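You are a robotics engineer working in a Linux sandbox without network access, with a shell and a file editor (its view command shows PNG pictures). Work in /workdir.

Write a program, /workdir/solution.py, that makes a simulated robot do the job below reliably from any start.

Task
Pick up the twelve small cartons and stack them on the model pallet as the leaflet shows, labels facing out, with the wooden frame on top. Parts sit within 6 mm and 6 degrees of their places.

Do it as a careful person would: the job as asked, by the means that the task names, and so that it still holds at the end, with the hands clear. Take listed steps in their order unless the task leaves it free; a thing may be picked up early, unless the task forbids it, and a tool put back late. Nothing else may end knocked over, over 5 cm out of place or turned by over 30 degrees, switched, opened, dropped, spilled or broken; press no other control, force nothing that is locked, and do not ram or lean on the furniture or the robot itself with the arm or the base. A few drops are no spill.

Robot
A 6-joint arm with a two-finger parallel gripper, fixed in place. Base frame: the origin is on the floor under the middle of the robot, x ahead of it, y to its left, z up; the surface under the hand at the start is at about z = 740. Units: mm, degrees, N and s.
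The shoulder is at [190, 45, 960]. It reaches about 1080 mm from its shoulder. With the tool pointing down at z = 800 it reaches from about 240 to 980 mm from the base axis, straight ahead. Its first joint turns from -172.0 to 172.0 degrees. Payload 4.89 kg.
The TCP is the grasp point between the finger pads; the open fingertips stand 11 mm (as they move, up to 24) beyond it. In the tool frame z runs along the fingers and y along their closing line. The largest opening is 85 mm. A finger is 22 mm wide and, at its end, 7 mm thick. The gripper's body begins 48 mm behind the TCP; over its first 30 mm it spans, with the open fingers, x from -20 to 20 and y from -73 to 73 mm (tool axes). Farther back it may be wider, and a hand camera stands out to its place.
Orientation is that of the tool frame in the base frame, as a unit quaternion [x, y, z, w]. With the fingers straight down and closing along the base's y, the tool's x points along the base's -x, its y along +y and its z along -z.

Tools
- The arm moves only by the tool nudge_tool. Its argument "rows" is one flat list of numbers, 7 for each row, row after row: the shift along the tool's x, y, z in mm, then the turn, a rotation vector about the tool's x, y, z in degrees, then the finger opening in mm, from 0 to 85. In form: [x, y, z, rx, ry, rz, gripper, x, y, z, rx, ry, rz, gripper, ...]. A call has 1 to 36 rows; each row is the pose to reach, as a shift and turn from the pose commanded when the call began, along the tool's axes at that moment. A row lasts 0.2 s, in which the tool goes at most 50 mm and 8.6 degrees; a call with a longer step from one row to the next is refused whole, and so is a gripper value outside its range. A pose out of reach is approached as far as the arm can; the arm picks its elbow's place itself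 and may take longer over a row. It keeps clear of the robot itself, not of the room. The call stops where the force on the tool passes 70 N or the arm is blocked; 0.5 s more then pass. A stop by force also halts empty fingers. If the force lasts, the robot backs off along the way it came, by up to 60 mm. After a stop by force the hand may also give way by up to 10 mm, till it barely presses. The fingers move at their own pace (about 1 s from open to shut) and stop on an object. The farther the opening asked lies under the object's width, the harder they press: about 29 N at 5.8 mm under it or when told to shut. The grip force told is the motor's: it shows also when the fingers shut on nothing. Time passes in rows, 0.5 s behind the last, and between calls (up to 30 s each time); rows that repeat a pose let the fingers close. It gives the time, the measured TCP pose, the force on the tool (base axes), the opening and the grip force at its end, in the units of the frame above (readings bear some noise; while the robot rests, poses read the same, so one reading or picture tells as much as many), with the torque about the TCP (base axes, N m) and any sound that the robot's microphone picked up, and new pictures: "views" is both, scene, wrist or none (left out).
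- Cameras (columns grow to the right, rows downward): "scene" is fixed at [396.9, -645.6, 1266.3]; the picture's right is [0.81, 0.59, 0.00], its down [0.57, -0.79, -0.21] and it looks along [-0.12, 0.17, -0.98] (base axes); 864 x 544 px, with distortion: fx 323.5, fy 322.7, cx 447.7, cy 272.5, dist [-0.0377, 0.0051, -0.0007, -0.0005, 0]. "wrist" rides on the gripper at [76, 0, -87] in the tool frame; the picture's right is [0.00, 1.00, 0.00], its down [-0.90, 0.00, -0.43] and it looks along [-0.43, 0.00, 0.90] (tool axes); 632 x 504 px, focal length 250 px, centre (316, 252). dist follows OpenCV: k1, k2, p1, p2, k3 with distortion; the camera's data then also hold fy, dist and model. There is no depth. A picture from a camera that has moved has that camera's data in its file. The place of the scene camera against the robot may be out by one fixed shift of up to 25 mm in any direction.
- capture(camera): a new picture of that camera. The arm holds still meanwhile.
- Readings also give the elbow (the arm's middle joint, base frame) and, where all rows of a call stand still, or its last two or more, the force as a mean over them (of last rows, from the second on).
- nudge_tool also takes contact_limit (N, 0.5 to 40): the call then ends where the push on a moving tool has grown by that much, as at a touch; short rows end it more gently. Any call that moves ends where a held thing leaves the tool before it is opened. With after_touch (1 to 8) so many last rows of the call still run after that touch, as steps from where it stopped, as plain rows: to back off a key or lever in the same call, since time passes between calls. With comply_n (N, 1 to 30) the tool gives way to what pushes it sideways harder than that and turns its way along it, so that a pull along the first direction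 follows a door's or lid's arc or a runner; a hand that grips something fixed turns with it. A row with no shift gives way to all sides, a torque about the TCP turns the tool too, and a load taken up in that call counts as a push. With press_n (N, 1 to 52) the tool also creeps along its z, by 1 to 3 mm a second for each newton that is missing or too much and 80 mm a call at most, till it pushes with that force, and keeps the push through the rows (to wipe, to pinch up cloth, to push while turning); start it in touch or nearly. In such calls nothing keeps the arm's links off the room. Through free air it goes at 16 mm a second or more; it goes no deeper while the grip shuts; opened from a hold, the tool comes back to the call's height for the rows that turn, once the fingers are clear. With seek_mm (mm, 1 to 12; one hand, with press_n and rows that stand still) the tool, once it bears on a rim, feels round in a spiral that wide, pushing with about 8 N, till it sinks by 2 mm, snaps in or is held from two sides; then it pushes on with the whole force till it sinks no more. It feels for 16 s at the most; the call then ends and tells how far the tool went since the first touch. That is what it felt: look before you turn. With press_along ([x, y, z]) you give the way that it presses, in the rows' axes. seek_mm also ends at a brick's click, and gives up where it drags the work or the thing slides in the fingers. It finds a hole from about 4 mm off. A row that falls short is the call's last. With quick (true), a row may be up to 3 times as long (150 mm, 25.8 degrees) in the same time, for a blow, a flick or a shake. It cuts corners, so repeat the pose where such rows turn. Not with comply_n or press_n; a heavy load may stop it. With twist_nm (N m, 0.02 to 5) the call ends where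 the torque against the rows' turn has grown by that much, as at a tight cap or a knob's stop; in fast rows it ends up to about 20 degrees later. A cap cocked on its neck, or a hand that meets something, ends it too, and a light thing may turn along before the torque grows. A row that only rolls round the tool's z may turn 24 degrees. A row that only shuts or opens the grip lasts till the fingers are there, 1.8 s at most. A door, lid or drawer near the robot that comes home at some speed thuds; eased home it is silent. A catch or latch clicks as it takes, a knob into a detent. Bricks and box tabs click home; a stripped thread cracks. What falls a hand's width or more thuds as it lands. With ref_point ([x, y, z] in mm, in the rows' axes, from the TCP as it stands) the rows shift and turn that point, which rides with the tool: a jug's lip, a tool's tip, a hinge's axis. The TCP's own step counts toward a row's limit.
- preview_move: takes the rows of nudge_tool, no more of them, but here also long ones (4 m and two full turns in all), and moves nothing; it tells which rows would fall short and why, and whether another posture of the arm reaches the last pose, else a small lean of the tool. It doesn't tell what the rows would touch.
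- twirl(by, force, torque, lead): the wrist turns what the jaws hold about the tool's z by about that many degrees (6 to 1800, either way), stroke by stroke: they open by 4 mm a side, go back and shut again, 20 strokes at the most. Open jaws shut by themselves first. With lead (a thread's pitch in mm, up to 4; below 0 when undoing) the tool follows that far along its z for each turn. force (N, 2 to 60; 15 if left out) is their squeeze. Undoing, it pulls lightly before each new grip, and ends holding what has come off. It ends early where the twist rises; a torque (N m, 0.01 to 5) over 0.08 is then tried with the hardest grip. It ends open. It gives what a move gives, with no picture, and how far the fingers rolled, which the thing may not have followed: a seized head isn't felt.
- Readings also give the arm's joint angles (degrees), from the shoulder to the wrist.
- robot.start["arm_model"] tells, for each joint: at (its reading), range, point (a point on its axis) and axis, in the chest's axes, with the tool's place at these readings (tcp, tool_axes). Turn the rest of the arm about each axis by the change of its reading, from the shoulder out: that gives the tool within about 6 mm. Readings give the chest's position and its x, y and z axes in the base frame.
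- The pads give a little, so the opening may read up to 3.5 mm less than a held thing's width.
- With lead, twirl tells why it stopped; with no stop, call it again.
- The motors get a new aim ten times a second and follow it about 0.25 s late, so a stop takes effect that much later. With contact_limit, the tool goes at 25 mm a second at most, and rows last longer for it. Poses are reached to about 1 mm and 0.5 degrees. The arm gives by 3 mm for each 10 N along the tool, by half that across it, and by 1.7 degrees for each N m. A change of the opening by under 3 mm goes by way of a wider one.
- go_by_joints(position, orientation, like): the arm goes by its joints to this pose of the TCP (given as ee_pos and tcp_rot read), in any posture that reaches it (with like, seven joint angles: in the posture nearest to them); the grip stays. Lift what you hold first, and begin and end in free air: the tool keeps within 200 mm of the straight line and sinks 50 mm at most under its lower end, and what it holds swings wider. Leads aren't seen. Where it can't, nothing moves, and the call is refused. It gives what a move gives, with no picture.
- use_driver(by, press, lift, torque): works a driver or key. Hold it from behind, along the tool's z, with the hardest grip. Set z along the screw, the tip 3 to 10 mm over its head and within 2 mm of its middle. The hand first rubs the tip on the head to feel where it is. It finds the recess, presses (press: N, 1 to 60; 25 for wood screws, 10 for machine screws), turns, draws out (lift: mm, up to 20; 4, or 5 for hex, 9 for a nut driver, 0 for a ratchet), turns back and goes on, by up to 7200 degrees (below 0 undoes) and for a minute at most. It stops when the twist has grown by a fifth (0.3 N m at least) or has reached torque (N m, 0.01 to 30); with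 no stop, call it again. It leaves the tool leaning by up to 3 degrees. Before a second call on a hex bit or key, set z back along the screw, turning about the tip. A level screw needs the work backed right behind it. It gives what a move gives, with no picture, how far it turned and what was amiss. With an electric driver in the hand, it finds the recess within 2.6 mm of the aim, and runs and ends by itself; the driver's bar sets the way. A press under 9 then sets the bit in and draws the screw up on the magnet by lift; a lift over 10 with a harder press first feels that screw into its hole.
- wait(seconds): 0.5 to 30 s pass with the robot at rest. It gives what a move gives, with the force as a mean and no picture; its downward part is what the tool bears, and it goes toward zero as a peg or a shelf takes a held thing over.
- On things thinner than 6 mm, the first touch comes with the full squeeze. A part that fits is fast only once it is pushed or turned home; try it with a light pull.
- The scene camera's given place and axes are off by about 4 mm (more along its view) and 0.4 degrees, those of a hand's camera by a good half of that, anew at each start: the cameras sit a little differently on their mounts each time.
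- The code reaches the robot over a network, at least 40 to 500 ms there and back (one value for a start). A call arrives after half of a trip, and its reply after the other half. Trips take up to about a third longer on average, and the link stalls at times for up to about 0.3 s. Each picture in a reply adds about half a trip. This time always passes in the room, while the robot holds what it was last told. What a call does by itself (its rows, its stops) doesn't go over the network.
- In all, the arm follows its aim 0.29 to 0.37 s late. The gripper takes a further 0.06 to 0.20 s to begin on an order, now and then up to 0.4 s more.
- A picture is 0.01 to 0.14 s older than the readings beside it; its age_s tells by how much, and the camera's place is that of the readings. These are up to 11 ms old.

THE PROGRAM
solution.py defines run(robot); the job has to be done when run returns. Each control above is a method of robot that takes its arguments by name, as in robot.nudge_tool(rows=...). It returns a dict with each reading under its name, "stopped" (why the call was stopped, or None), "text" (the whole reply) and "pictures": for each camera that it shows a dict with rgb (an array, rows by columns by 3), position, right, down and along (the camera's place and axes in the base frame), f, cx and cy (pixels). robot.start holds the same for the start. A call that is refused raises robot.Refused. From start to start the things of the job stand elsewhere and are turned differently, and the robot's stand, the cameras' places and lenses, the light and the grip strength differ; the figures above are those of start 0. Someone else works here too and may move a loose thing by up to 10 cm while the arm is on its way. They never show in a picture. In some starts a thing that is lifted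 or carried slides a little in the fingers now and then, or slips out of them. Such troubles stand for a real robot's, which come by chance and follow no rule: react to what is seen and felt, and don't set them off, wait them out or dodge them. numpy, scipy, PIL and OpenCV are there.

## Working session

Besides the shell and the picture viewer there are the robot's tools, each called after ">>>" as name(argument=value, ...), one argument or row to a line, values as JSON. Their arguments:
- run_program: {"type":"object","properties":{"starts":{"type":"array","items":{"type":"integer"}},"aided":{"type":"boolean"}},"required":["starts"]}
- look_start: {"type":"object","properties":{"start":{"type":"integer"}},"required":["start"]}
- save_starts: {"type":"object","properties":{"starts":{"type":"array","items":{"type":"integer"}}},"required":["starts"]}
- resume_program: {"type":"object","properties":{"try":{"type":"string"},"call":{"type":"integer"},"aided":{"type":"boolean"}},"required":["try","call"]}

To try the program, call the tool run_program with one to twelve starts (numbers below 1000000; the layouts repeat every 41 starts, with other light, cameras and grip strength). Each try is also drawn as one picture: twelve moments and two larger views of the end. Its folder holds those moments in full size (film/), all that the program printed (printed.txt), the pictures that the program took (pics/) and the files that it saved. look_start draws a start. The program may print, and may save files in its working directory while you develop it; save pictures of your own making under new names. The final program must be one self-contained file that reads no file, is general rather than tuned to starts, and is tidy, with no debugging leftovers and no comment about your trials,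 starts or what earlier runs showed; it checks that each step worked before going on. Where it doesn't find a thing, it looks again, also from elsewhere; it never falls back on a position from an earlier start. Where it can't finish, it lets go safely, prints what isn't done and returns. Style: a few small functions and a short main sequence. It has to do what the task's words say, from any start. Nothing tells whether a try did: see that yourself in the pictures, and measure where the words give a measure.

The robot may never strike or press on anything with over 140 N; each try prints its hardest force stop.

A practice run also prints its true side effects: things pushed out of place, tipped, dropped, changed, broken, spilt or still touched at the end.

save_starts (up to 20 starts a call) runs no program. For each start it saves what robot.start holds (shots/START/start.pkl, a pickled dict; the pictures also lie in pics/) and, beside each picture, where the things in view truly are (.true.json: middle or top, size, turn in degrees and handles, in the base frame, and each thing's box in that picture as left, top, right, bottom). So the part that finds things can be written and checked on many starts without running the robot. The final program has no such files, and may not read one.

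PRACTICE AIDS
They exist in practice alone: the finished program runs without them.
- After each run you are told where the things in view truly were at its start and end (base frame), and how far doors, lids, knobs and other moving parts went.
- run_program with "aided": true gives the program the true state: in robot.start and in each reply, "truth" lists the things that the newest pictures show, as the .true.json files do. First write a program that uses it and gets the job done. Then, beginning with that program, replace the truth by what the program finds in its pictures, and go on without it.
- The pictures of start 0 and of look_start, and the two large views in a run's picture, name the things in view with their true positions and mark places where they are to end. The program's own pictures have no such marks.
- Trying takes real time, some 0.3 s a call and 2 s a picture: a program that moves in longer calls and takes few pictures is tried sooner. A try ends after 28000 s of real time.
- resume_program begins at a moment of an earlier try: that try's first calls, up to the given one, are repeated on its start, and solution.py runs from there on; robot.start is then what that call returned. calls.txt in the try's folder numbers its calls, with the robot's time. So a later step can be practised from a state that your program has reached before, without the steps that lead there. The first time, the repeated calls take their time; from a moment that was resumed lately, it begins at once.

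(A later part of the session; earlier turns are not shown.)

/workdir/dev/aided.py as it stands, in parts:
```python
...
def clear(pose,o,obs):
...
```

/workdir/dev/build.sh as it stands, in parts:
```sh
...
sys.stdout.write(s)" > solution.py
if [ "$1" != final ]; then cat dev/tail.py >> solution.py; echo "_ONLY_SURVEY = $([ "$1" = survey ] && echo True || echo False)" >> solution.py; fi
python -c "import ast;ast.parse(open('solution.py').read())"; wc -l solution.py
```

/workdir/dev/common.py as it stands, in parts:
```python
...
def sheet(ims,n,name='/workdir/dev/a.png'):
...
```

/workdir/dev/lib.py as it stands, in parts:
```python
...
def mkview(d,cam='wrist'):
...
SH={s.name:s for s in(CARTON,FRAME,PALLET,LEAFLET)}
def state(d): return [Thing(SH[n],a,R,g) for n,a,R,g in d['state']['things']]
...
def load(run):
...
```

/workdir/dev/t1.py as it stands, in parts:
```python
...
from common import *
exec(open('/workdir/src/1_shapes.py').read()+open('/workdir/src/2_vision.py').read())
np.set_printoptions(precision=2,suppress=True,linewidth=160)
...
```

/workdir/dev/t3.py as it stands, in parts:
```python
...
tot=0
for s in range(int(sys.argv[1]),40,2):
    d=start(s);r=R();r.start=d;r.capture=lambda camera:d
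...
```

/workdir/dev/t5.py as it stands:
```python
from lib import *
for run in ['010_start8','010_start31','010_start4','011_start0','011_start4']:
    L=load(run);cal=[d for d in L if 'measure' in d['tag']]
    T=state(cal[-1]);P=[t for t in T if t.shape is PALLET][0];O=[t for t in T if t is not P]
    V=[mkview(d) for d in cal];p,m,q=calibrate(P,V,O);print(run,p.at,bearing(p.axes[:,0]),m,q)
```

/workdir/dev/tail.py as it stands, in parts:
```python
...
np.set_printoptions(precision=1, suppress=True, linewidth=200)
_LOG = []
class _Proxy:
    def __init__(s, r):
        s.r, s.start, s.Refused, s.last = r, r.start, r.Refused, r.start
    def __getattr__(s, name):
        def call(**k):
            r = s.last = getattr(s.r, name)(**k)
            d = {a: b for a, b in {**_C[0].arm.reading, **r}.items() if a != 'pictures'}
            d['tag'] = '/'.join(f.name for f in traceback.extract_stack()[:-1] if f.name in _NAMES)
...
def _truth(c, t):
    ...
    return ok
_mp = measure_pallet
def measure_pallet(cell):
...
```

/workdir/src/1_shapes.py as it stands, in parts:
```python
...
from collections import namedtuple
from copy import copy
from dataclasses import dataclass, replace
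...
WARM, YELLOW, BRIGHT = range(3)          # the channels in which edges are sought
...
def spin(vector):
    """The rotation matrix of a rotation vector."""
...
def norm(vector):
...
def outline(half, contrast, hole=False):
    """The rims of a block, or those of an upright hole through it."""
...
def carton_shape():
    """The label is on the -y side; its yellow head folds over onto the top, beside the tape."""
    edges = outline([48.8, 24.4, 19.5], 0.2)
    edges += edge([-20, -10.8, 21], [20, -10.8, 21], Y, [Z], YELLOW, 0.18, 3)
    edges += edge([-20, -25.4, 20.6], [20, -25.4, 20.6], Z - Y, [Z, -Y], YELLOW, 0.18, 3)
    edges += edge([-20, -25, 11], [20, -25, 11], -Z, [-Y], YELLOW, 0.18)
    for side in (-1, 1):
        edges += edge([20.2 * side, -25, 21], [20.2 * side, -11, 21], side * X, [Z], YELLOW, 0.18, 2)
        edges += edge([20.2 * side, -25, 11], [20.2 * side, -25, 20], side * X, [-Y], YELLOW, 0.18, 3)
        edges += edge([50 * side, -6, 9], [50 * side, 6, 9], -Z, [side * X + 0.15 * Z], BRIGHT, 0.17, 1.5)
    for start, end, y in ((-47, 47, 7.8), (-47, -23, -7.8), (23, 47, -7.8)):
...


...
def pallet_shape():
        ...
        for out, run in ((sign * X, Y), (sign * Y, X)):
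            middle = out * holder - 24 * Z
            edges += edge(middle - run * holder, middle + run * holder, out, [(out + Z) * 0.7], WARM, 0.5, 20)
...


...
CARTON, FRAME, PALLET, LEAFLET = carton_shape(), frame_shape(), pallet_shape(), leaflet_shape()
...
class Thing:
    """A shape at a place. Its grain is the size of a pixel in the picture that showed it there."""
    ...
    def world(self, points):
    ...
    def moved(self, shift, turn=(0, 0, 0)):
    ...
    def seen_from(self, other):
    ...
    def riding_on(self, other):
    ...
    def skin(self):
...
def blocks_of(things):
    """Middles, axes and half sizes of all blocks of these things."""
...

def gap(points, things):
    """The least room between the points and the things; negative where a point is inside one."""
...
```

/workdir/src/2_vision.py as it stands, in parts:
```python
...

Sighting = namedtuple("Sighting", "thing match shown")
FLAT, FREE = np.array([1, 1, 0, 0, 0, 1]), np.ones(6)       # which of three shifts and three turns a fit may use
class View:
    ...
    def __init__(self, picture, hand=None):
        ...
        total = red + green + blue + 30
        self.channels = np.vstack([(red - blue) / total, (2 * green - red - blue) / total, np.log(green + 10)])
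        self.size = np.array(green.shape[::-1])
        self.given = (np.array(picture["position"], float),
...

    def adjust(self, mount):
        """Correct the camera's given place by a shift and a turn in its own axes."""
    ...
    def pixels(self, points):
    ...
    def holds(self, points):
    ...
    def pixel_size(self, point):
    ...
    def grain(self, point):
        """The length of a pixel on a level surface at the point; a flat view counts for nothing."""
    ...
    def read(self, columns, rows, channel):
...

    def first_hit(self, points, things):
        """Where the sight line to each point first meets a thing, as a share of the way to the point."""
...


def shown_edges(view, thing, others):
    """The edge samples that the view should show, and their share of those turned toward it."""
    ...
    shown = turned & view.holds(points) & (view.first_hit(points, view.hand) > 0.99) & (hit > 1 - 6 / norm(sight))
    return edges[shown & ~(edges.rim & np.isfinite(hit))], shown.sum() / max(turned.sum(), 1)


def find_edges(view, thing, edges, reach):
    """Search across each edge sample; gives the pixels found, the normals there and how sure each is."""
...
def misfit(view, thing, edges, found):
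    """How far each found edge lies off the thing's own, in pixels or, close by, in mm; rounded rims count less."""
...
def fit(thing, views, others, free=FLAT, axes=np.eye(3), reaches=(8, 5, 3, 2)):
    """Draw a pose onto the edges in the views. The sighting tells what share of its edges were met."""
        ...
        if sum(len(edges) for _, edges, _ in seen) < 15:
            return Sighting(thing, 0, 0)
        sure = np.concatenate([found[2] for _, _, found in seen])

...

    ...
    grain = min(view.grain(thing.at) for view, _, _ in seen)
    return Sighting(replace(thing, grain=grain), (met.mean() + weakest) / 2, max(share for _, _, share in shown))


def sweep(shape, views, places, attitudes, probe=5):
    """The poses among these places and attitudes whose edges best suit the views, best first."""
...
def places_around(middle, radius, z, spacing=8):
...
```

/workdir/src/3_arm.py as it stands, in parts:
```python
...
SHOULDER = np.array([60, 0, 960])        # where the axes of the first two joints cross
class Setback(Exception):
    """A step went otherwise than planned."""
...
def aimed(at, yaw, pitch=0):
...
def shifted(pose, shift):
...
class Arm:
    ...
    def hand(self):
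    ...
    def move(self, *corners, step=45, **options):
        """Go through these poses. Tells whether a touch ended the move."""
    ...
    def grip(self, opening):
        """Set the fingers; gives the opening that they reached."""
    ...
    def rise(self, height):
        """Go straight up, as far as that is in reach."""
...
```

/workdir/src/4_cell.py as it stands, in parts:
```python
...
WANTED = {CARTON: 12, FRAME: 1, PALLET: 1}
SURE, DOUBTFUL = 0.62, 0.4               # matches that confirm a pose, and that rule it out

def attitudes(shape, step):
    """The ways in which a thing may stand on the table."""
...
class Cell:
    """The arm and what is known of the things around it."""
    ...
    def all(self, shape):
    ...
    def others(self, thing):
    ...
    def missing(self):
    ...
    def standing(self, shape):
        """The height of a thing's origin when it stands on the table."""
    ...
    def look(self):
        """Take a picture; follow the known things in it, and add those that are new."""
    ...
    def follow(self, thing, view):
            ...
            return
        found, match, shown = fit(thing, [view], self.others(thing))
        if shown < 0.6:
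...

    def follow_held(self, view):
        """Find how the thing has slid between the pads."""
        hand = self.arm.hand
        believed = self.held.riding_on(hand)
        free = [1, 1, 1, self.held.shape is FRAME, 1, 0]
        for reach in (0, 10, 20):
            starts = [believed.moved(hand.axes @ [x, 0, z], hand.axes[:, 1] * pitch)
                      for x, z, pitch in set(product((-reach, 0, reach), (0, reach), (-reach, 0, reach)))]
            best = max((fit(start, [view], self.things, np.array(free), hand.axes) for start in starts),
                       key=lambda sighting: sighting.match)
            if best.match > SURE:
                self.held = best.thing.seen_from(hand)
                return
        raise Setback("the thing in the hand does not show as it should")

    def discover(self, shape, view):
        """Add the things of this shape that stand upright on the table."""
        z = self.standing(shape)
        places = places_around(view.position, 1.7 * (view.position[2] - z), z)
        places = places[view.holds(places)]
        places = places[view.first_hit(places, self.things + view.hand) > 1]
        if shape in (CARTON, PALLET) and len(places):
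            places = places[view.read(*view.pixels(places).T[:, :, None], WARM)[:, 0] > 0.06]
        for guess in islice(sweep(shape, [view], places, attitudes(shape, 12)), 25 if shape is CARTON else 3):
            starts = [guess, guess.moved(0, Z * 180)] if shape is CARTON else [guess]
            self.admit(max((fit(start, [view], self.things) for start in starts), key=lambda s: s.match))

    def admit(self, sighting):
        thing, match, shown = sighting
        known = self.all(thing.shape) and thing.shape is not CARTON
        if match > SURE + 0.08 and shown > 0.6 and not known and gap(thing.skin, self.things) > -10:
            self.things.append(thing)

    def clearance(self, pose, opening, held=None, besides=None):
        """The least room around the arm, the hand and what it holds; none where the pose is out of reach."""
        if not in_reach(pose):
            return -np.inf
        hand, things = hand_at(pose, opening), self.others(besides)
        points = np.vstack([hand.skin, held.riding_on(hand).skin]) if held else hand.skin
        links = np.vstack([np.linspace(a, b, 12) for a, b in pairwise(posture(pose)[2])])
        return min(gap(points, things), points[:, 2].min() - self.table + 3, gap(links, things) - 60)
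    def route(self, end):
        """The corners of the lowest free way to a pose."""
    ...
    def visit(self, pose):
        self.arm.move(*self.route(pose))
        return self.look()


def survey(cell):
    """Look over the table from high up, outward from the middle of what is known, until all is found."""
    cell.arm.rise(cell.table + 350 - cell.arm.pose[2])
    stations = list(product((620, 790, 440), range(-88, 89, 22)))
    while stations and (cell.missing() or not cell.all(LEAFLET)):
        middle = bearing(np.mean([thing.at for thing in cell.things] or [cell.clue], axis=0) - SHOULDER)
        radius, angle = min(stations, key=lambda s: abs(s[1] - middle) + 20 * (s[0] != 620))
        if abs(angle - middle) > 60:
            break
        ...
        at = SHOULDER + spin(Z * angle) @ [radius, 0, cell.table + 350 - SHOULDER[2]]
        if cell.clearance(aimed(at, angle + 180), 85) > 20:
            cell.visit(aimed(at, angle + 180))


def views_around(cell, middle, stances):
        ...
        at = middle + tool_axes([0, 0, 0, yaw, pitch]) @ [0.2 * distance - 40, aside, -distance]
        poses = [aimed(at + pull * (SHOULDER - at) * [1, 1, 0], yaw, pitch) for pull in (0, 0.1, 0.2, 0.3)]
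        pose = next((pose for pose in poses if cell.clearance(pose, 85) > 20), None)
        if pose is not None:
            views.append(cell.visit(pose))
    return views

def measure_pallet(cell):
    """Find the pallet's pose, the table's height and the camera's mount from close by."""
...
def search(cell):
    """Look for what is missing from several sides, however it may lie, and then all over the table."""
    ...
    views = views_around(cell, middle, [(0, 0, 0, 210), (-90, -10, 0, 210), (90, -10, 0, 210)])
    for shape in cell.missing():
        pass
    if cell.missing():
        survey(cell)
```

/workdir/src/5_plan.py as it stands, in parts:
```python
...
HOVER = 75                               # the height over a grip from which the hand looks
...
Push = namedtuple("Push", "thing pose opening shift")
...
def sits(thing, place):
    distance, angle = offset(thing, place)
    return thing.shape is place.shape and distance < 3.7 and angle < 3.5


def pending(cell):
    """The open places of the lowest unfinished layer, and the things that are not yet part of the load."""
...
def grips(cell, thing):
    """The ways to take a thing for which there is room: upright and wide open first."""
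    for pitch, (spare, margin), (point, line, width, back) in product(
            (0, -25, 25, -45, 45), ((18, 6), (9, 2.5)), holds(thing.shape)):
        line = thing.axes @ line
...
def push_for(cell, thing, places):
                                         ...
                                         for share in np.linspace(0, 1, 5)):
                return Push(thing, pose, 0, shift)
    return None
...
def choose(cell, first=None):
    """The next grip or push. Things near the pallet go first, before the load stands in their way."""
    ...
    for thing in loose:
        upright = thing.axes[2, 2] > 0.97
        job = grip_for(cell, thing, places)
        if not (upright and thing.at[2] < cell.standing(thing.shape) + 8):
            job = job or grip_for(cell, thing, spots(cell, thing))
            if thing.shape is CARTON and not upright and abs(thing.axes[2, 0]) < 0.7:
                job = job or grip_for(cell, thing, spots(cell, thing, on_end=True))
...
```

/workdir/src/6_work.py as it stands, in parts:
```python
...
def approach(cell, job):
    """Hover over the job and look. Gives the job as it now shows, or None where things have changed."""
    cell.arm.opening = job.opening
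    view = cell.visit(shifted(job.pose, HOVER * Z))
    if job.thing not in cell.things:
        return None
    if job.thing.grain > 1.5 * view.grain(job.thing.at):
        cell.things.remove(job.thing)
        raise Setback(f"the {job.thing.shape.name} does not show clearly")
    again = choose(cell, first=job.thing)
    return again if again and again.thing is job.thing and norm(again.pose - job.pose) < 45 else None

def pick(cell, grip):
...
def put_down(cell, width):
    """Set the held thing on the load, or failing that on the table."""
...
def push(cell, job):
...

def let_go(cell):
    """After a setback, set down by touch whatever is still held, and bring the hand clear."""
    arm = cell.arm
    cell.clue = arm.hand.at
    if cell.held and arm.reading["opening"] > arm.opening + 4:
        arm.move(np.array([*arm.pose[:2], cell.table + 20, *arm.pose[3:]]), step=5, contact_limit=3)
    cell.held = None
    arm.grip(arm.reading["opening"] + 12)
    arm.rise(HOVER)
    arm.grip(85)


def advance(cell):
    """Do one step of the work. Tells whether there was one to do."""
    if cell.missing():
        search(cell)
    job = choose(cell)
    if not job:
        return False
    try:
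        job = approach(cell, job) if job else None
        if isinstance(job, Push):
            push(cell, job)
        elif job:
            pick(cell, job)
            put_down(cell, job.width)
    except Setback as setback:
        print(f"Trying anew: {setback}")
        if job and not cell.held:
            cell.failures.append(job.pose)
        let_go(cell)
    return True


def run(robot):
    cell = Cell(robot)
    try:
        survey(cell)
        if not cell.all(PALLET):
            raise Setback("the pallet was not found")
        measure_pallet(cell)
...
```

```bash
cd /workdir; python - <<'E'
p='src/1_shapes.py';s=open(p).read()
s=s.replace("[50 * side, -6, 9], [50 * side, 6, 9]","[50 * side, -6, 7], [50 * side, 6, 7]").replace("middle = out * holder - 24 * Z","middle = out * holder - 24.5 * Z").replace("outline([48.8, 24.4, 19.5], 0.2)","outline([49, 24.4, 19.2], 0.2)")
open(p,'w').write(s)
E
cd dev; python t5.py; python t7.py 011_start4 011_start0 | cut -c1-110
```

```text
010_start8 [ 427.86 -497.91  764.9 ] 45.62498760185888 [-0.7  -0.89  0.67  0.06 -0.21  0.54] 0.9388683942230192
010_start31 [ 464.06 -604.65  765.59] 45.36250705068399 [ 2.04  0.84 -3.    0.26 -0.03  0.27] 0.9449333631704823
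010_start4 [ 497.5 -568.8  765. ] 44.610361131639465 [-4.15 -0.87  3.38  0.25  0.04 -0.08] 0.9339044552332073
011_start0 [ 357.12 -499.7   764.95] 45.0024277288115 [ 1.27  1.04  0.38 -0.07  0.27 -0.03] 0.9478439754779261
011_start4 [ 497.43 -568.83  765.07] 44.90511706053339 [-4.25 -1.21  3.31  0.33 -0.05  0.22] 0.9488704261572465
27 m0.99 rel [ 0.28  0.34 14.61] pitch -0.9 err [0.56 0.66 0.42] 0 label side 1 [24, 32, 37]
40 m1.00 rel [-1.5  -0.62 13.39] pitch -1.2 err [-0.81 -0.1  -0.3 ] 0 label side 1 [14, 31, 35]
54 m0.94 rel [-2.42  0.32 14.27] pitch -0.5 err [-0.09 -0.21  1.2 ] 1 label side 1 [16, 32, 35]
68 m0.91 rel [20.74  1.59 14.49] pitch -1.1 err [0.12 0.81 0.64] 0 label side 1 [22, 40, 29]
81 m0.90 rel [-1.03 -0.78 14.85] pitch 1.3 err [-0.46 -0.87  0.36] 0 label side -1 [23, 40, 37]
94 m0.96 rel [ 1.11 -0.01 14.85] pitch 1.4 err [-0.3  -0.07 -0.14] 0 label side -1 [15, 33, 37]
107 m0.97 rel [-0.61 -1.17 14.32] pitch -0.6 err [ 0.12 -0.42 -0.48] 1 label side 1 [20, 30, 37]
120 m0.94 rel [-30.37   0.28  14.  ] pitch 0.1 err [-0.43  0.62  0.97] 0 label side 1 [14, 30, 26]
133 m0.95 rel [ 0.61  0.49 14.4 ] pitch -1.0 err [-0.13  1.2   0.11] 0 label side 1 [18, 32, 37]
146 m0.99 rel [-0.57 -1.   13.97] pitch -1.1 err [-0.49 -0.44  0.18] 1 label side 1 [18, 30, 35]
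31 m0.99 rel [-0.28 -0.24 14.33] pitch -0.3 err [-0.64  0.72 -0.34] 0 label side 1 [18, 32, 33]
45 m1.00 rel [ 2.57 -0.39 14.97] pitch 0.0 err [-0.04  0.32  0.7 ] 0 label side -1 [14, 33, 35]
59 m0.92 rel [-0.41  0.7  11.47] pitch -0.1 err [-0.68 -0.    0.2 ] 0 label side 1 [16, 40, 31]
72 m0.96 rel [21.94 -0.04 13.9 ] pitch -4.2 err [-1.   -0.01  0.33] 4 label side 1 [16, 38, 29]
95 m0.91 rel [-1.17 -0.24 13.55] pitch -0.5 err [-0.12  0.39 -0.23] 0 label side 1 [21, 32, 33]
109 m0.81 rel [-0.66  0.73 14.18] pitch -0.3 err [-0.39  0.64  0.61] 0 label side 1 [21, 40, 33]
122 m0.95 rel [-0.25  0.81 12.05] pitch -0.9 err [-1.41  0.33  0.67] 0 label side 1 [21, 40, 31]
135 m0.94 rel [-21.85  -0.68  14.46] pitch -1.0 err [-1.27  0.37  0.53] 0 label side 1 [10, 26, 26]
148 m0.97 rel [-1.59 -0.52 12.6 ] pitch -0.9 err [-0.62 -0.4   0.64] 1 label side 1 [14, 32, 31]
162 m0.78 rel [-1.09 -0.34 13.25] pitch -24.2 err [-1.91  0.35  0.39] 0 label side -1 [38, 22, 25]
175 m0.64 rel [ 0.97  0.56 12.02] pitch 23.1 err [-3.2  -0.15  1.3 ] 0 label side 1 [30, 25, 26]
188 m0.94 rel [-1.36  1.03 14.42] pitch -0.8 err [-1.67  0.48  0.75] 0 label side 1 [18, 40, 33]
192 m0.78 rel [ 0.16  0.61 14.88] pitch -0.7 err [-0.02  0.35  1.3 ] 1 label side 1 [20, 32, 35]
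```

```bash
cd /workdir/dev; cat >> lib.py <<'E'
def show(d,things=None,k=2,free=None):
    """fit the state's things (or the held one) in this view; draw met edges small, unmet ones big"""
    st=d['state'];v=mkview(d).adjust(st['mount']);h=v.hand[0];T=state(d)
    im=cv2.resize(d['pictures']['wrist']['rgb'][:,:,::-1],None,fx=k,fy=k,interpolation=cv2.INTER_CUBIC)
    if st['held']: 
        H=Thing(SH[st['held'][0]],*st['held'][1:]).riding_on(h);S=[(fit(H,[v],T,np.array([1,1,1,H.shape is FRAME,1,0]),h.axes),T)]
    else: S=[(fit(t,[v],[o for o in T if o is not t]),[o for o in T if o is not t]) for t in T if v.grain(t.at)<3 and t.shape is not PALLET]
    for s,O in S:
        if s.shown<.5: continue
        e,_=shown_edges(v,s.thing,O);f=find_edges(v,s.thing,e,0);m=misfit(v,s.thing,e,f);met=f[2]*(abs(m)<1.1)
        print(d['n'],s.thing.shape.name,s.thing.at,'m%.2f s%.2f g%.1f'%(s.match,s.shown,s.thing.grain),['%d:%.2f'%((e.channel==c).sum(),met[e.channel==c].mean()) for c in range(3) if (e.channel==c).any()])
        for p,c,q in zip(v.pixels(s.thing.world(e.point)),e.channel,met): cv2.circle(im,(int((p[0]+.5)*k),int((p[1]+.5)*k)),1 if q>.5 else 3,[(0,255,0),(255,0,0),(0,0,255)][int(c)],-1 if q>.5 else 1)
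    return im
def shows(run,ns,crop=np.s_[:800,200:1064],cols=3,k=2):
    L={d['n']:d for d in load(run)};sheet([show(L[n],k=k)[crop] for n in ns],min(cols,len(ns)))
E
python -c "
from lib import *
shows('011_start0',[162,175,180])"
```

```text
162 carton [ 341.2  -439.08  932.3 ] m0.78 s0.91 ginf ['38:0.71', '22:0.91', '25:0.96']
175 carton [ 420.78 -483.12  932.04] m0.64 s0.90 ginf ['30:0.59', '25:0.57', '26:1.00']
180 carton [ 565.65 -449.03  758.83] m1.00 s0.51 g1.3 ['20:1.00', '16:1.00']
180 carton [ 565.65 -449.03  758.83] m1.00 s0.51 g1.3 ['20:1.00', '16:1.00']
180 carton [ 411.17 -519.04  827.83] m0.85 s0.62 g0.9 ['22:0.81', '13:1.00']
180 carton [ 337.91 -552.23  827.83] m0.79 s0.59 g1.2 ['11:0.66', '23:0.98', '24:0.96']
180 carton [ 300.17 -515.12  869.83] m0.68 s0.89 g1.6 ['21:0.50', '40:0.92', '36:0.97']
180 carton [ 337.82 -445.8   869.83] m0.31 s0.75 g1.5 ['15:0.01', '40:0.66', '19:1.00']
180 carton [ 414.42 -485.19  869.83] m0.84 s1.00 g0.8 ['6:0.71', '40:1.00', '37:1.00']
```

View /workdir/dev/a.png

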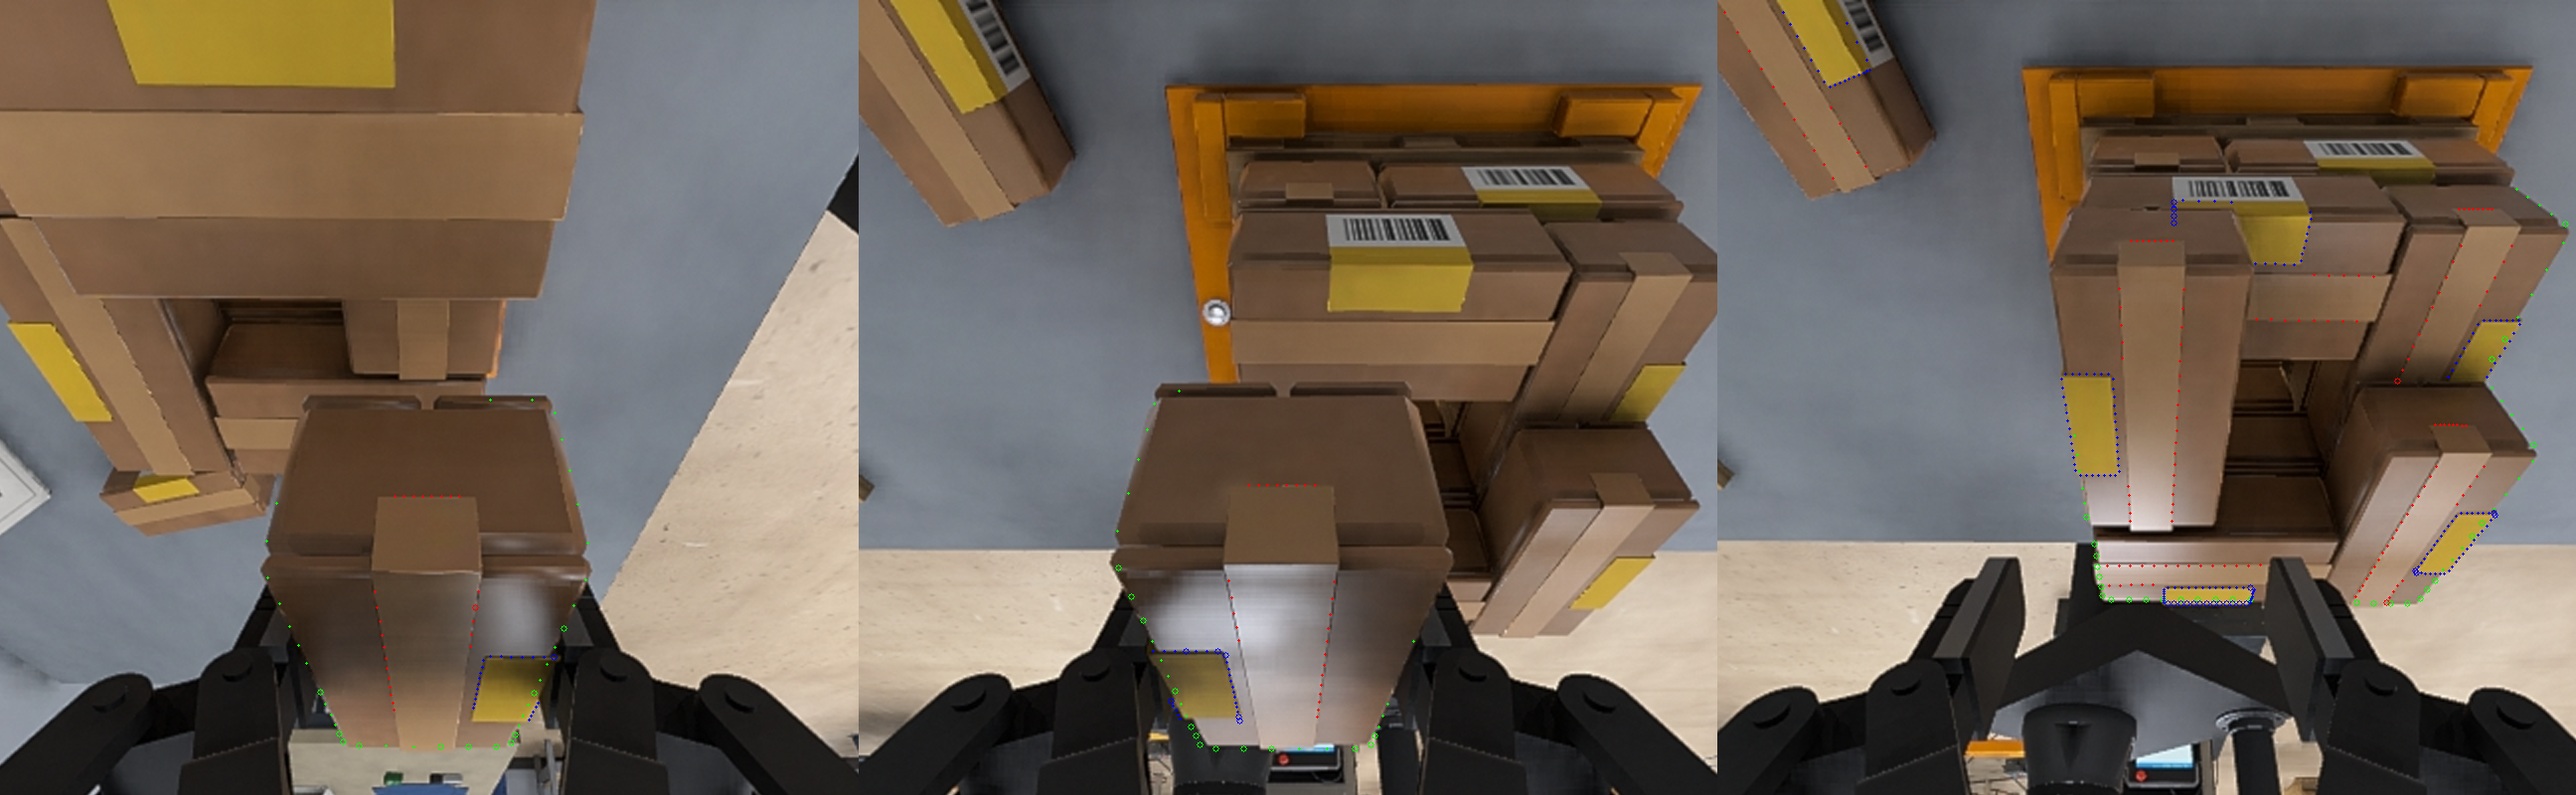

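```bash
cd /workdir; python - <<'E'
p='src/2_vision.py';s=open(p).read()
s=s.replace('"thing match shown"','"thing match shown support"')
s=s.replace('''        self.channels = np.vstack([(red - blue) / total, (2 * green - red - blue) / total, np.log(green + 10)])
''','''        warm = (red - blue) / total
        warm -= np.percentile(warm, 20)
        self.channels = np.vstack([warm, (2 * green - red - blue) / total, np.log(green + 10)])
''')
s=s.replace('''    def first_hit(self''','''    def warm(self, points):
        """Whether the points show browner than the table does."""
        return self.read(*self.pixels(points).T[:, :, None], WARM)[:, 0] > 0.09 if len(points) else np.zeros(0, bool)

    def first_hit(self''')
s=s.replace('''    return edges[shown & ~(edges.rim & np.isfinite(hit))], shown.sum() / max(turned.sum(), 1)''','''    backed = np.isfinite(hit) | view.warm(thing.world(edges.point + 3 * view.pixel_size(thing.at) * edges.out))
    return edges[shown & ~(edges.rim & backed)], shown.sum() / max(turned.sum(), 1)''')
s=s.replace("return Sighting(thing, 0, 0)","return Sighting(thing, 0, 0, 0)")
s=s.replace('''    return Sighting(replace(thing, grain=grain), (met.mean() + weakest) / 2, max(share for _, _, share in shown))''','''    return Sighting(replace(thing, grain=grain), (met.mean() + weakest) / 2, max(share for _, _, share in shown),
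                    (3 * met - 2).sum())''')
open(p,'w').write(s)

p='src/1_shapes.py';s=open(p).read()
a=s.index('def gap(')
s=s[:a]+'''def gaps(points, things):
    """The room between each point and the nearest thing; negative where the point is inside one."""
    middle = points.mean(0)
    spread = norm(points - middle).max()
    things = [t for t in things if norm(t.at - middle) < spread + norm(t.shape.half) + 90]
    if not things:
        return np.full(len(points), np.inf)
    middles, axes, halves = blocks_of(things)
    beyond = abs((points - middles[:, None]) @ axes) - halves[:, None]
    return (norm(np.maximum(beyond, 0)) + np.minimum(beyond.max(-1), 0)).min(0)


def gap(points, things):
    return gaps(points, things).min()
'''
open(p,'w').write(s)

p='src/4_cell.py';s=open(p).read()
s=s.replace("SURE, DOUBTFUL = 0.62, 0.4               # matches that confirm a pose, and that rule it out","CLEAR, SURE, DOUBTFUL = 0.78, 0.62, 0.4  # matches that admit a new thing, confirm a pose and rule it out")
s=s.replace("found, match, shown = fit(thing, [view], self.others(thing))","found, match, shown, _ = fit(thing, [view], self.others(thing))")
a=s.index('    def follow_held');b=s.index('    def clearance')
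s=s[:a]+'''    def follow_held(self, view):
        """Find how the thing has slid between the pads."""
        hand = self.arm.hand
        believed, free = self.held.riding_on(hand), np.array([1, 1, 1, self.held.shape is FRAME, 1, 0])
        starts = [believed.moved(hand.axes @ [x, 0, z], hand.axes[:, 1] * pitch)
                  for x, z, pitch in product((0, -10, 10), (0, 10), (0, -12, 12))]
        best = fit(believed, [view], self.things, free, hand.axes)
        if best.match < CLEAR:
            best = max((fit(start, [view], self.things, free, hand.axes) for start in starts), key=lambda s: s.support)
        if best.match < DOUBTFUL:
            raise Setback("the thing in the hand does not show as it should")
        self.held = best.thing.seen_from(hand)

    def discover(self, shape, view):
        """Add the things of this shape that stand upright on the table."""
        z = self.standing(shape)
        places = places_around(view.position, 1.7 * (view.position[2] - z), z)
        places = places[view.holds(places)]
        places = places[(view.first_hit(places, self.things + view.hand) > 1)
                        & (view.warm(places) | (shape in (FRAME, LEAFLET)))]
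        for guess in islice(sweep(shape, [view], places, attitudes(shape, 12)), 25 if shape is CARTON else 3):
            starts = [guess, guess.moved(0, Z * 180)] if shape is CARTON else [guess]
            self.admit([fit(start, [view], self.things) for start in starts], CLEAR)

    def rummage(self, shape, views, middle):
        """Add a thing that has fallen near a place: it may lie on any side, on others, and askew."""
        top = max(thing.skin[:, 2].max() for thing in self.things if thing.shape is not LEAFLET)
        places = np.vstack([places_around(middle, 170, z, 9) for z in np.arange(self.standing(shape), top + 50, 10)])
        room = np.minimum(gaps(places, self.things), places[:, 2] - self.table)
        places = places[(room > shape.half[2] - 8) & (room < 58)]
        for view in views * (shape is CARTON):
            places = places[view.warm(places) | ~view.holds(places) | (view.first_hit(places, view.hand) < 1)]
        sides = [np.eye(3)] + [spin(turn) for turn in (90 * X, -90 * X, 180 * X, 90 * Y, -90 * Y) if shape is CARTON]
        leans = [spin(turn) for turn in (0 * X, 22 * X, -22 * X, 22 * Y, -22 * Y)]
        lies = [axes @ lean @ side for axes in attitudes(shape, 15) for lean in leans for side in sides]
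        twins = [spin(X * roll) @ spin(Z * flip) for roll in range(0, 360, 90) for flip in (0, 180)]
        starts = [replace(guess, axes=guess.axes @ twin) for guess in islice(sweep(shape, views, places, lies), 8)
                  for twin in (twins if shape is CARTON else twins[:1])]
        self.admit([fit(start, views, self.things, FREE, reaches=(10, 8, 6, 4, 3, 2)) for start in starts], SURE)

    def admit(self, sightings, least):
        """Add the best of these sightings that is clear enough and stands in no known thing's place."""
        good = [s for s in sightings if s.match > least and s.shown > 0.6 and gap(s.thing.skin, self.things) > -10]
        if good and (good[0].thing.shape is CARTON or not self.all(good[0].thing.shape)):
            self.things.append(max(good, key=lambda sighting: sighting.support).thing)

'''+s[b:]
s=s.replace('''        self.arm.move(*self.route(pose))
        return self.look()
''','''        self.arm.move(*self.route(pose))
        return self.look()

    def glance(self, poses):
        """A view from the first of these poses that the open hand can get to, if any."""
        self.arm.opening = 85
        for pose in poses:
            with suppress(Setback):
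                if self.clearance(pose, 85) > 20:
                    return self.visit(pose)
        return None
''')
s=s.replace('''        if cell.clearance(aimed(at, angle + 180), 85) > 20:
            cell.visit(aimed(at, angle + 180))
''','''        cell.glance([aimed(at, angle + 180)])
''')
s=s.replace('''        poses = [aimed(at + pull * (SHOULDER - at) * [1, 1, 0], yaw, pitch) for pull in (0, 0.1, 0.2, 0.3)]
        pose = next((pose for pose in poses if cell.clearance(pose, 85) > 20), None)
        if pose is not None:
            views.append(cell.visit(pose))
    return views''','''        views.append(cell.glance(aimed(at + pull * (SHOULDER - at) * [1, 1, 0], yaw, pitch) for pull in (0, 0.1, 0.2, 0.3)))
    return [view for view in views if view]''')
s=s.replace('''    for shape in cell.missing():
        pass
''','''    for shape in cell.missing():
        cell.rummage(shape, views, middle)
''')
s=s.replace("    cell.arm.rise(cell.table + 350 - cell.arm.pose[2])\n","    cell.arm.rise(max(cell.table + 350 - cell.arm.pose[2], 10))\n")
open(p,'w').write(s)

p='src/5_plan.py';s=open(p).read()
s=s.replace('''    for pitch, (spare, margin), (point, line, width, back) in product(
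            (0, -25, 25, -45, 45), ((18, 6), (9, 2.5)), holds(thing.shape)):''','''    pitches = (0, 15, -15) if upright(thing) else (0, 22, -22, 45, -45)
    for pitch, (spare, margin), (point, line, width, back) in product(pitches, ((18, 6), (9, 2.5)), holds(thing.shape)):''')
s=s.replace('''def pending(cell):''','''def upright(thing):
    return thing.axes[2, 2] > 0.98


def pending(cell):''')
s=s.replace("        upright = thing.axes[2, 2] > 0.97\n","").replace("if not (upright and","if not (upright(thing) and").replace("and not upright and","and not upright(thing) and")
s=s.replace("return Push(thing, pose, 0, shift)","return Push(thing, pose, 85, shift)").replace("distance < 3.7 and angle < 3.5","distance < 3.3 and angle < 3.5")
open(p,'w').write(s)

p='src/6_work.py';s=open(p).read()
s=s.replace('''    view = cell.visit(shifted(job.pose, HOVER * Z))
    if job.thing not in cell.things:
        return None
    if job.thing.grain > 1.5 * view.grain(job.thing.at):
        cell.things.remove(job.thing)
        raise Setback(f"the {job.thing.shape.name} does not show clearly")
    again = choose(cell, first=job.thing)
''','''    cell.visit(shifted(job.pose, HOVER * Z))
    again = choose(cell, first=job.thing) if job.thing in cell.things else None
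''')
a=s.index('def let_go')
s=s[:a]+'''def let_go(cell):
    """Set down by touch whatever is still held, and bring the hand clear."""
    arm = cell.arm
    with suppress(Setback):
        if cell.held and arm.reading["opening"] > arm.opening + 4:
            arm.move(np.array([*arm.pose[:2], cell.table + 20, *arm.pose[3:]]), step=5, contact_limit=3)
    cell.held, cell.clue = None, arm.hand.at
    with suppress(Setback):
        arm.grip(arm.reading["opening"] + 12)
        arm.rise(HOVER)


def do(cell, job):
    """Carry out one grip or push; after a setback the hand ends empty and clear."""
    try:
        job = approach(cell, job) or job._replace(thing=None)
        if job.thing and isinstance(job, Push):
            push(cell, job)
        elif job.thing:
            pick(cell, job)
            put_down(cell, job.width)
    except (Setback, cell.arm.robot.Refused) as setback:
        print(f"Trying anew: {setback}")
        if not cell.held:
            cell.failures.append(job.pose)
        let_go(cell)


def stack(cell):
    """Work until the load is whole. Where no way on shows, look at all loose things afresh."""
    fresh_looks = 2
    for _ in range(70):
        places, loose = pending(cell)
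        if not places:
            return
        if cell.missing():
            search(cell)
        job = choose(cell)
        if job:
            do(cell, job)
        elif fresh_looks:
            fresh_looks -= 1
            cell.things, cell.failures = [thing for thing in cell.things if thing not in loose], []
        else:
            raise Setback("nothing that is left can be found and taken")
    raise Setback("too many tries")


def run(robot):
    cell = Cell(robot)
    try:
        survey(cell)
        measure_pallet(cell)
        stack(cell)
        cell.arm.rise(100)
        print("The twelve cartons and the frame are stacked.")
    except (Setback, robot.Refused) as setback:
        let_go(cell)
        print(f"Not done: {setback}.")
'''
open(p,'w').write(s)
p='src/1_shapes.py';s=open(p).read()
s=s.replace("from copy import copy","from contextlib import suppress\nfrom copy import copy")
open(p,'w').write(s)

p='dev/tail.py';s=open(p).read()
s=s.replace("_LOG = []\n","_LOG = []\nimport builtins\n_F = open('debug.txt', 'w')\n_SUM = []\ndef print(*a):\n    builtins.print(*a, file=_F, flush=True)\n    if str(a[0]).startswith(('Trying', 'Not', 'The tw', 'END', 'CAL', 'PUSH', 'RUM', 'FAULT', 'FINAL')): builtins.print(' '.join(map(str, a))[:170])\n")
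s=s.replace("_mp = measure_pallet","""_rum = Cell.rummage
def _r(s, shape, views, middle):
    n = len(s.things); t0 = time.time(); _rum(s, shape, views, middle)
    print('RUMMAGE', len(_LOG), len(views), '%.0fs' % (time.time() - t0), *[(t.at, t.axes[2].round(2).tolist(), _truth(s, t)) for t in s.things[n:]])
Cell.rummage = _r
_mp = measure_pallet""")
open(p,'w').write(s)
E
cd dev; python t7.py 011_start4 011_start0 | cut -c1-110 | tail -8; python -c "
from lib import *
shows('011_start0',[162,175,180])"; sed -i 's/range(int(sys.argv\[1\]),40,2)/range(int(sys.argv[1]),40,4)/' t3.py;  export OMP_NUM_THREADS=1 OPENBLAS_NUM_THREADS=1; (python t3.py 1 > o1.txt & python t3.py 2 > o2.txt; wait); sort -n o1.txt o2.txt | cut -c1-200; ./build.sh
```

```text
109 m0.86 rel [-0.72  0.75 14.26] pitch -0.4 err [-0.46  0.66  0.69] 0 label side 1 [11, 40, 33]
122 m0.95 rel [-0.28  0.82 12.1 ] pitch -1.0 err [-1.44  0.34  0.72] 0 label side 1 [17, 40, 31]
135 m0.94 rel [-21.84  -0.68  14.5 ] pitch -1.0 err [-1.25  0.37  0.57] 0 label side 1 [9, 26, 26]
148 m1.00 rel [-1.6  -0.51 12.63] pitch -0.9 err [-0.64 -0.39  0.66] 1 label side 1 [12, 32, 31]
162 m0.84 rel [-0.94 -0.36 13.27] pitch -24.4 err [-1.76  0.33  0.41] 0 label side -1 [26, 22, 25]
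175 m0.65 rel [ 0.95  0.56 12.12] pitch 23.2 err [-3.22 -0.15  1.41] 0 label side 1 [26, 25, 26]
188 m0.94 rel [-1.39  1.03 14.46] pitch -0.9 err [-1.7   0.48  0.79] 0 label side 1 [15, 40, 33]
192 m0.95 rel [ 0.08  0.62 14.96] pitch -0.8 err [-0.09  0.36  1.38] 1 label side 1 [12, 33, 35]
162 carton [ 341.12 -439.17  932.21] m0.84 s0.91 ginf ['26:0.80', '22:0.91', '25:0.96']
175 carton [ 420.74 -483.08  931.95] m0.65 s0.90 ginf ['26:0.63', '25:0.57', '26:1.00']
180 carton [ 565.65 -449.03  758.83] m1.00 s0.51 g1.3 ['20:1.00', '16:1.00']
180 carton [ 565.65 -449.03  758.83] m1.00 s0.51 g1.3 ['20:1.00', '16:1.00']
180 carton [ 411.17 -519.04  827.83] m0.85 s0.62 g0.9 ['22:0.81', '13:1.00']
180 carton [ 337.91 -552.23  827.83] m0.79 s0.59 g1.2 ['11:0.66', '23:0.98', '24:0.96']
180 carton [ 300.18 -515.11  869.83] m0.85 s0.89 g1.6 ['11:0.78', '40:0.92', '36:0.97']
180 carton [ 337.87 -445.84  869.83] m0.35 s0.75 g1.5 ['8:0.02', '40:0.66', '19:1.00']
180 carton [ 414.42 -485.19  869.83] m0.84 s1.00 g0.8 ['6:0.71', '40:1.00', '37:1.00']
1 11.2s p4/0:0.92 c2/0:0.99 c3/1:0.91 c3/1:0.95 c3/1:0.97 c3/0:0.96 c3/0:0.88 c4/1:0.85 c3/1:0.84
2 15.9s p-1/-1:0.94 c5/0:0.99 c4/1:0.98 c4/0:0.99 f6/0:1.00
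5 11.8s p3/0:0.99 c3/0:0.98 c3/0:0.89 c4/0:0.88 f4/0:1.00
6 12.3s p7/0:0.94 c4/1:1.00 c2/0:0.98 c6/0:0.93 c3/1:0.99 c5/1:0.92 MISS c g2.4 m0.76 s0.66
9 9.2s c2/1:0.93 c2/0:0.97 c2/1:1.00 c2/0:1.00 c4/1:0.96 c4/0:0.99 c3/0:1.00 c4/1:1.00 !!f506/23:1.00 MISS c g2.5 m0.76 s1.00 MISS p g2.9 m0.92 s0.63
10 6.9s p3/0:0.86 c4/0:0.98 c2/0:0.99 c5/1:0.98 c4/0:0.90 c1/0:0.98 c5/0:0.99 c5/1:0.95
13 9.0s p4/0:0.86 c3/1:0.95 c2/0:0.90 c2/0:0.95 c3/0:0.91 c6/0:0.95 c3/1:0.91 f1/1:1.00
14 8.7s p3/0:0.92 c2/0:0.99 c1/0:0.98 c5/0:0.97 c2/0:0.97 c1/0:1.00 c0/0:0.99 c2/0:0.83 c1/0:0.94 c3/1:0.92 c1/0:0.99
17 5.6s p3/0:0.94 c2/0:0.91 c1/1:0.95 c2/0:0.97 c2/0:0.95 c3/0:0.94
18 7.2s p-1/-1:0.93 c2/0:0.86 c5/0:0.98 c3/0:0.91 c4/0:0.96 c4/0:0.85 c3/0:0.97 c3/0:0.89
21 8.2s p1/0:0.97 c1/1:0.99 c1/0:0.92 c2/0:0.88 c1/0:0.91 c2/1:0.97 c2/0:0.95 c2/0:0.98 l-1/-1:0.98
22 7.4s c5/1:0.99 c4/1:0.97 c4/0:0.97 !!f409/8:1.00
25 6.1s p3/0:0.94 c4/0:0.97 c3/1:0.93 c4/1:0.97 c4/0:1.00 c3/0:0.98 c2/1:0.99 c3/0:0.80 c3/1:0.98 c4/0:0.90
26 5.8s p2/0:0.96 c3/0:0.98 c2/0:0.98 c3/1:0.96 c2/0:0.99 c4/0:0.91 c3/1:0.89 c2/1:0.96 c2/0:0.92 c3/0:0.95
29 6.4s c1/0:0.92 c1/0:0.96 c1/0:0.98 c1/0:0.99 c1/0:0.96 c1/0:0.99 c2/0:0.80
30 6.9s p-1/-1:0.91 c3/0:0.96 c2/0:0.96 c6/1:0.93 c4/0:0.95 c4/1:0.88 c1/0:0.89 c3/0:0.89 c2/0:0.85
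33 6.3s c3/0:0.98 c1/0:0.99 c2/0:0.99 c1/0:0.97 c1/1:0.91 c1/0:0.94
34 7.3s c4/0:0.99 c3/0:0.91 c4/0:0.94 c5/0:0.97 c5/0:0.94 c3/0:0.95 c1/1:0.99 MISS p g2.9 m0.93 s0.65
37 5.8s p4/0:0.96 c4/0:1.00 c4/1:0.87 c4/0:0.99 c4/0:0.99 c2/1:0.98 MISS c g1.5 m0.77 s0.77 MISS l g2.9 m0.99 s0.74
38 6.3s c4/0:0.91 c3/0:0.90 c3/0:0.91 c5/0:0.94 !!f465/35:0.95
1072 solution.py
```

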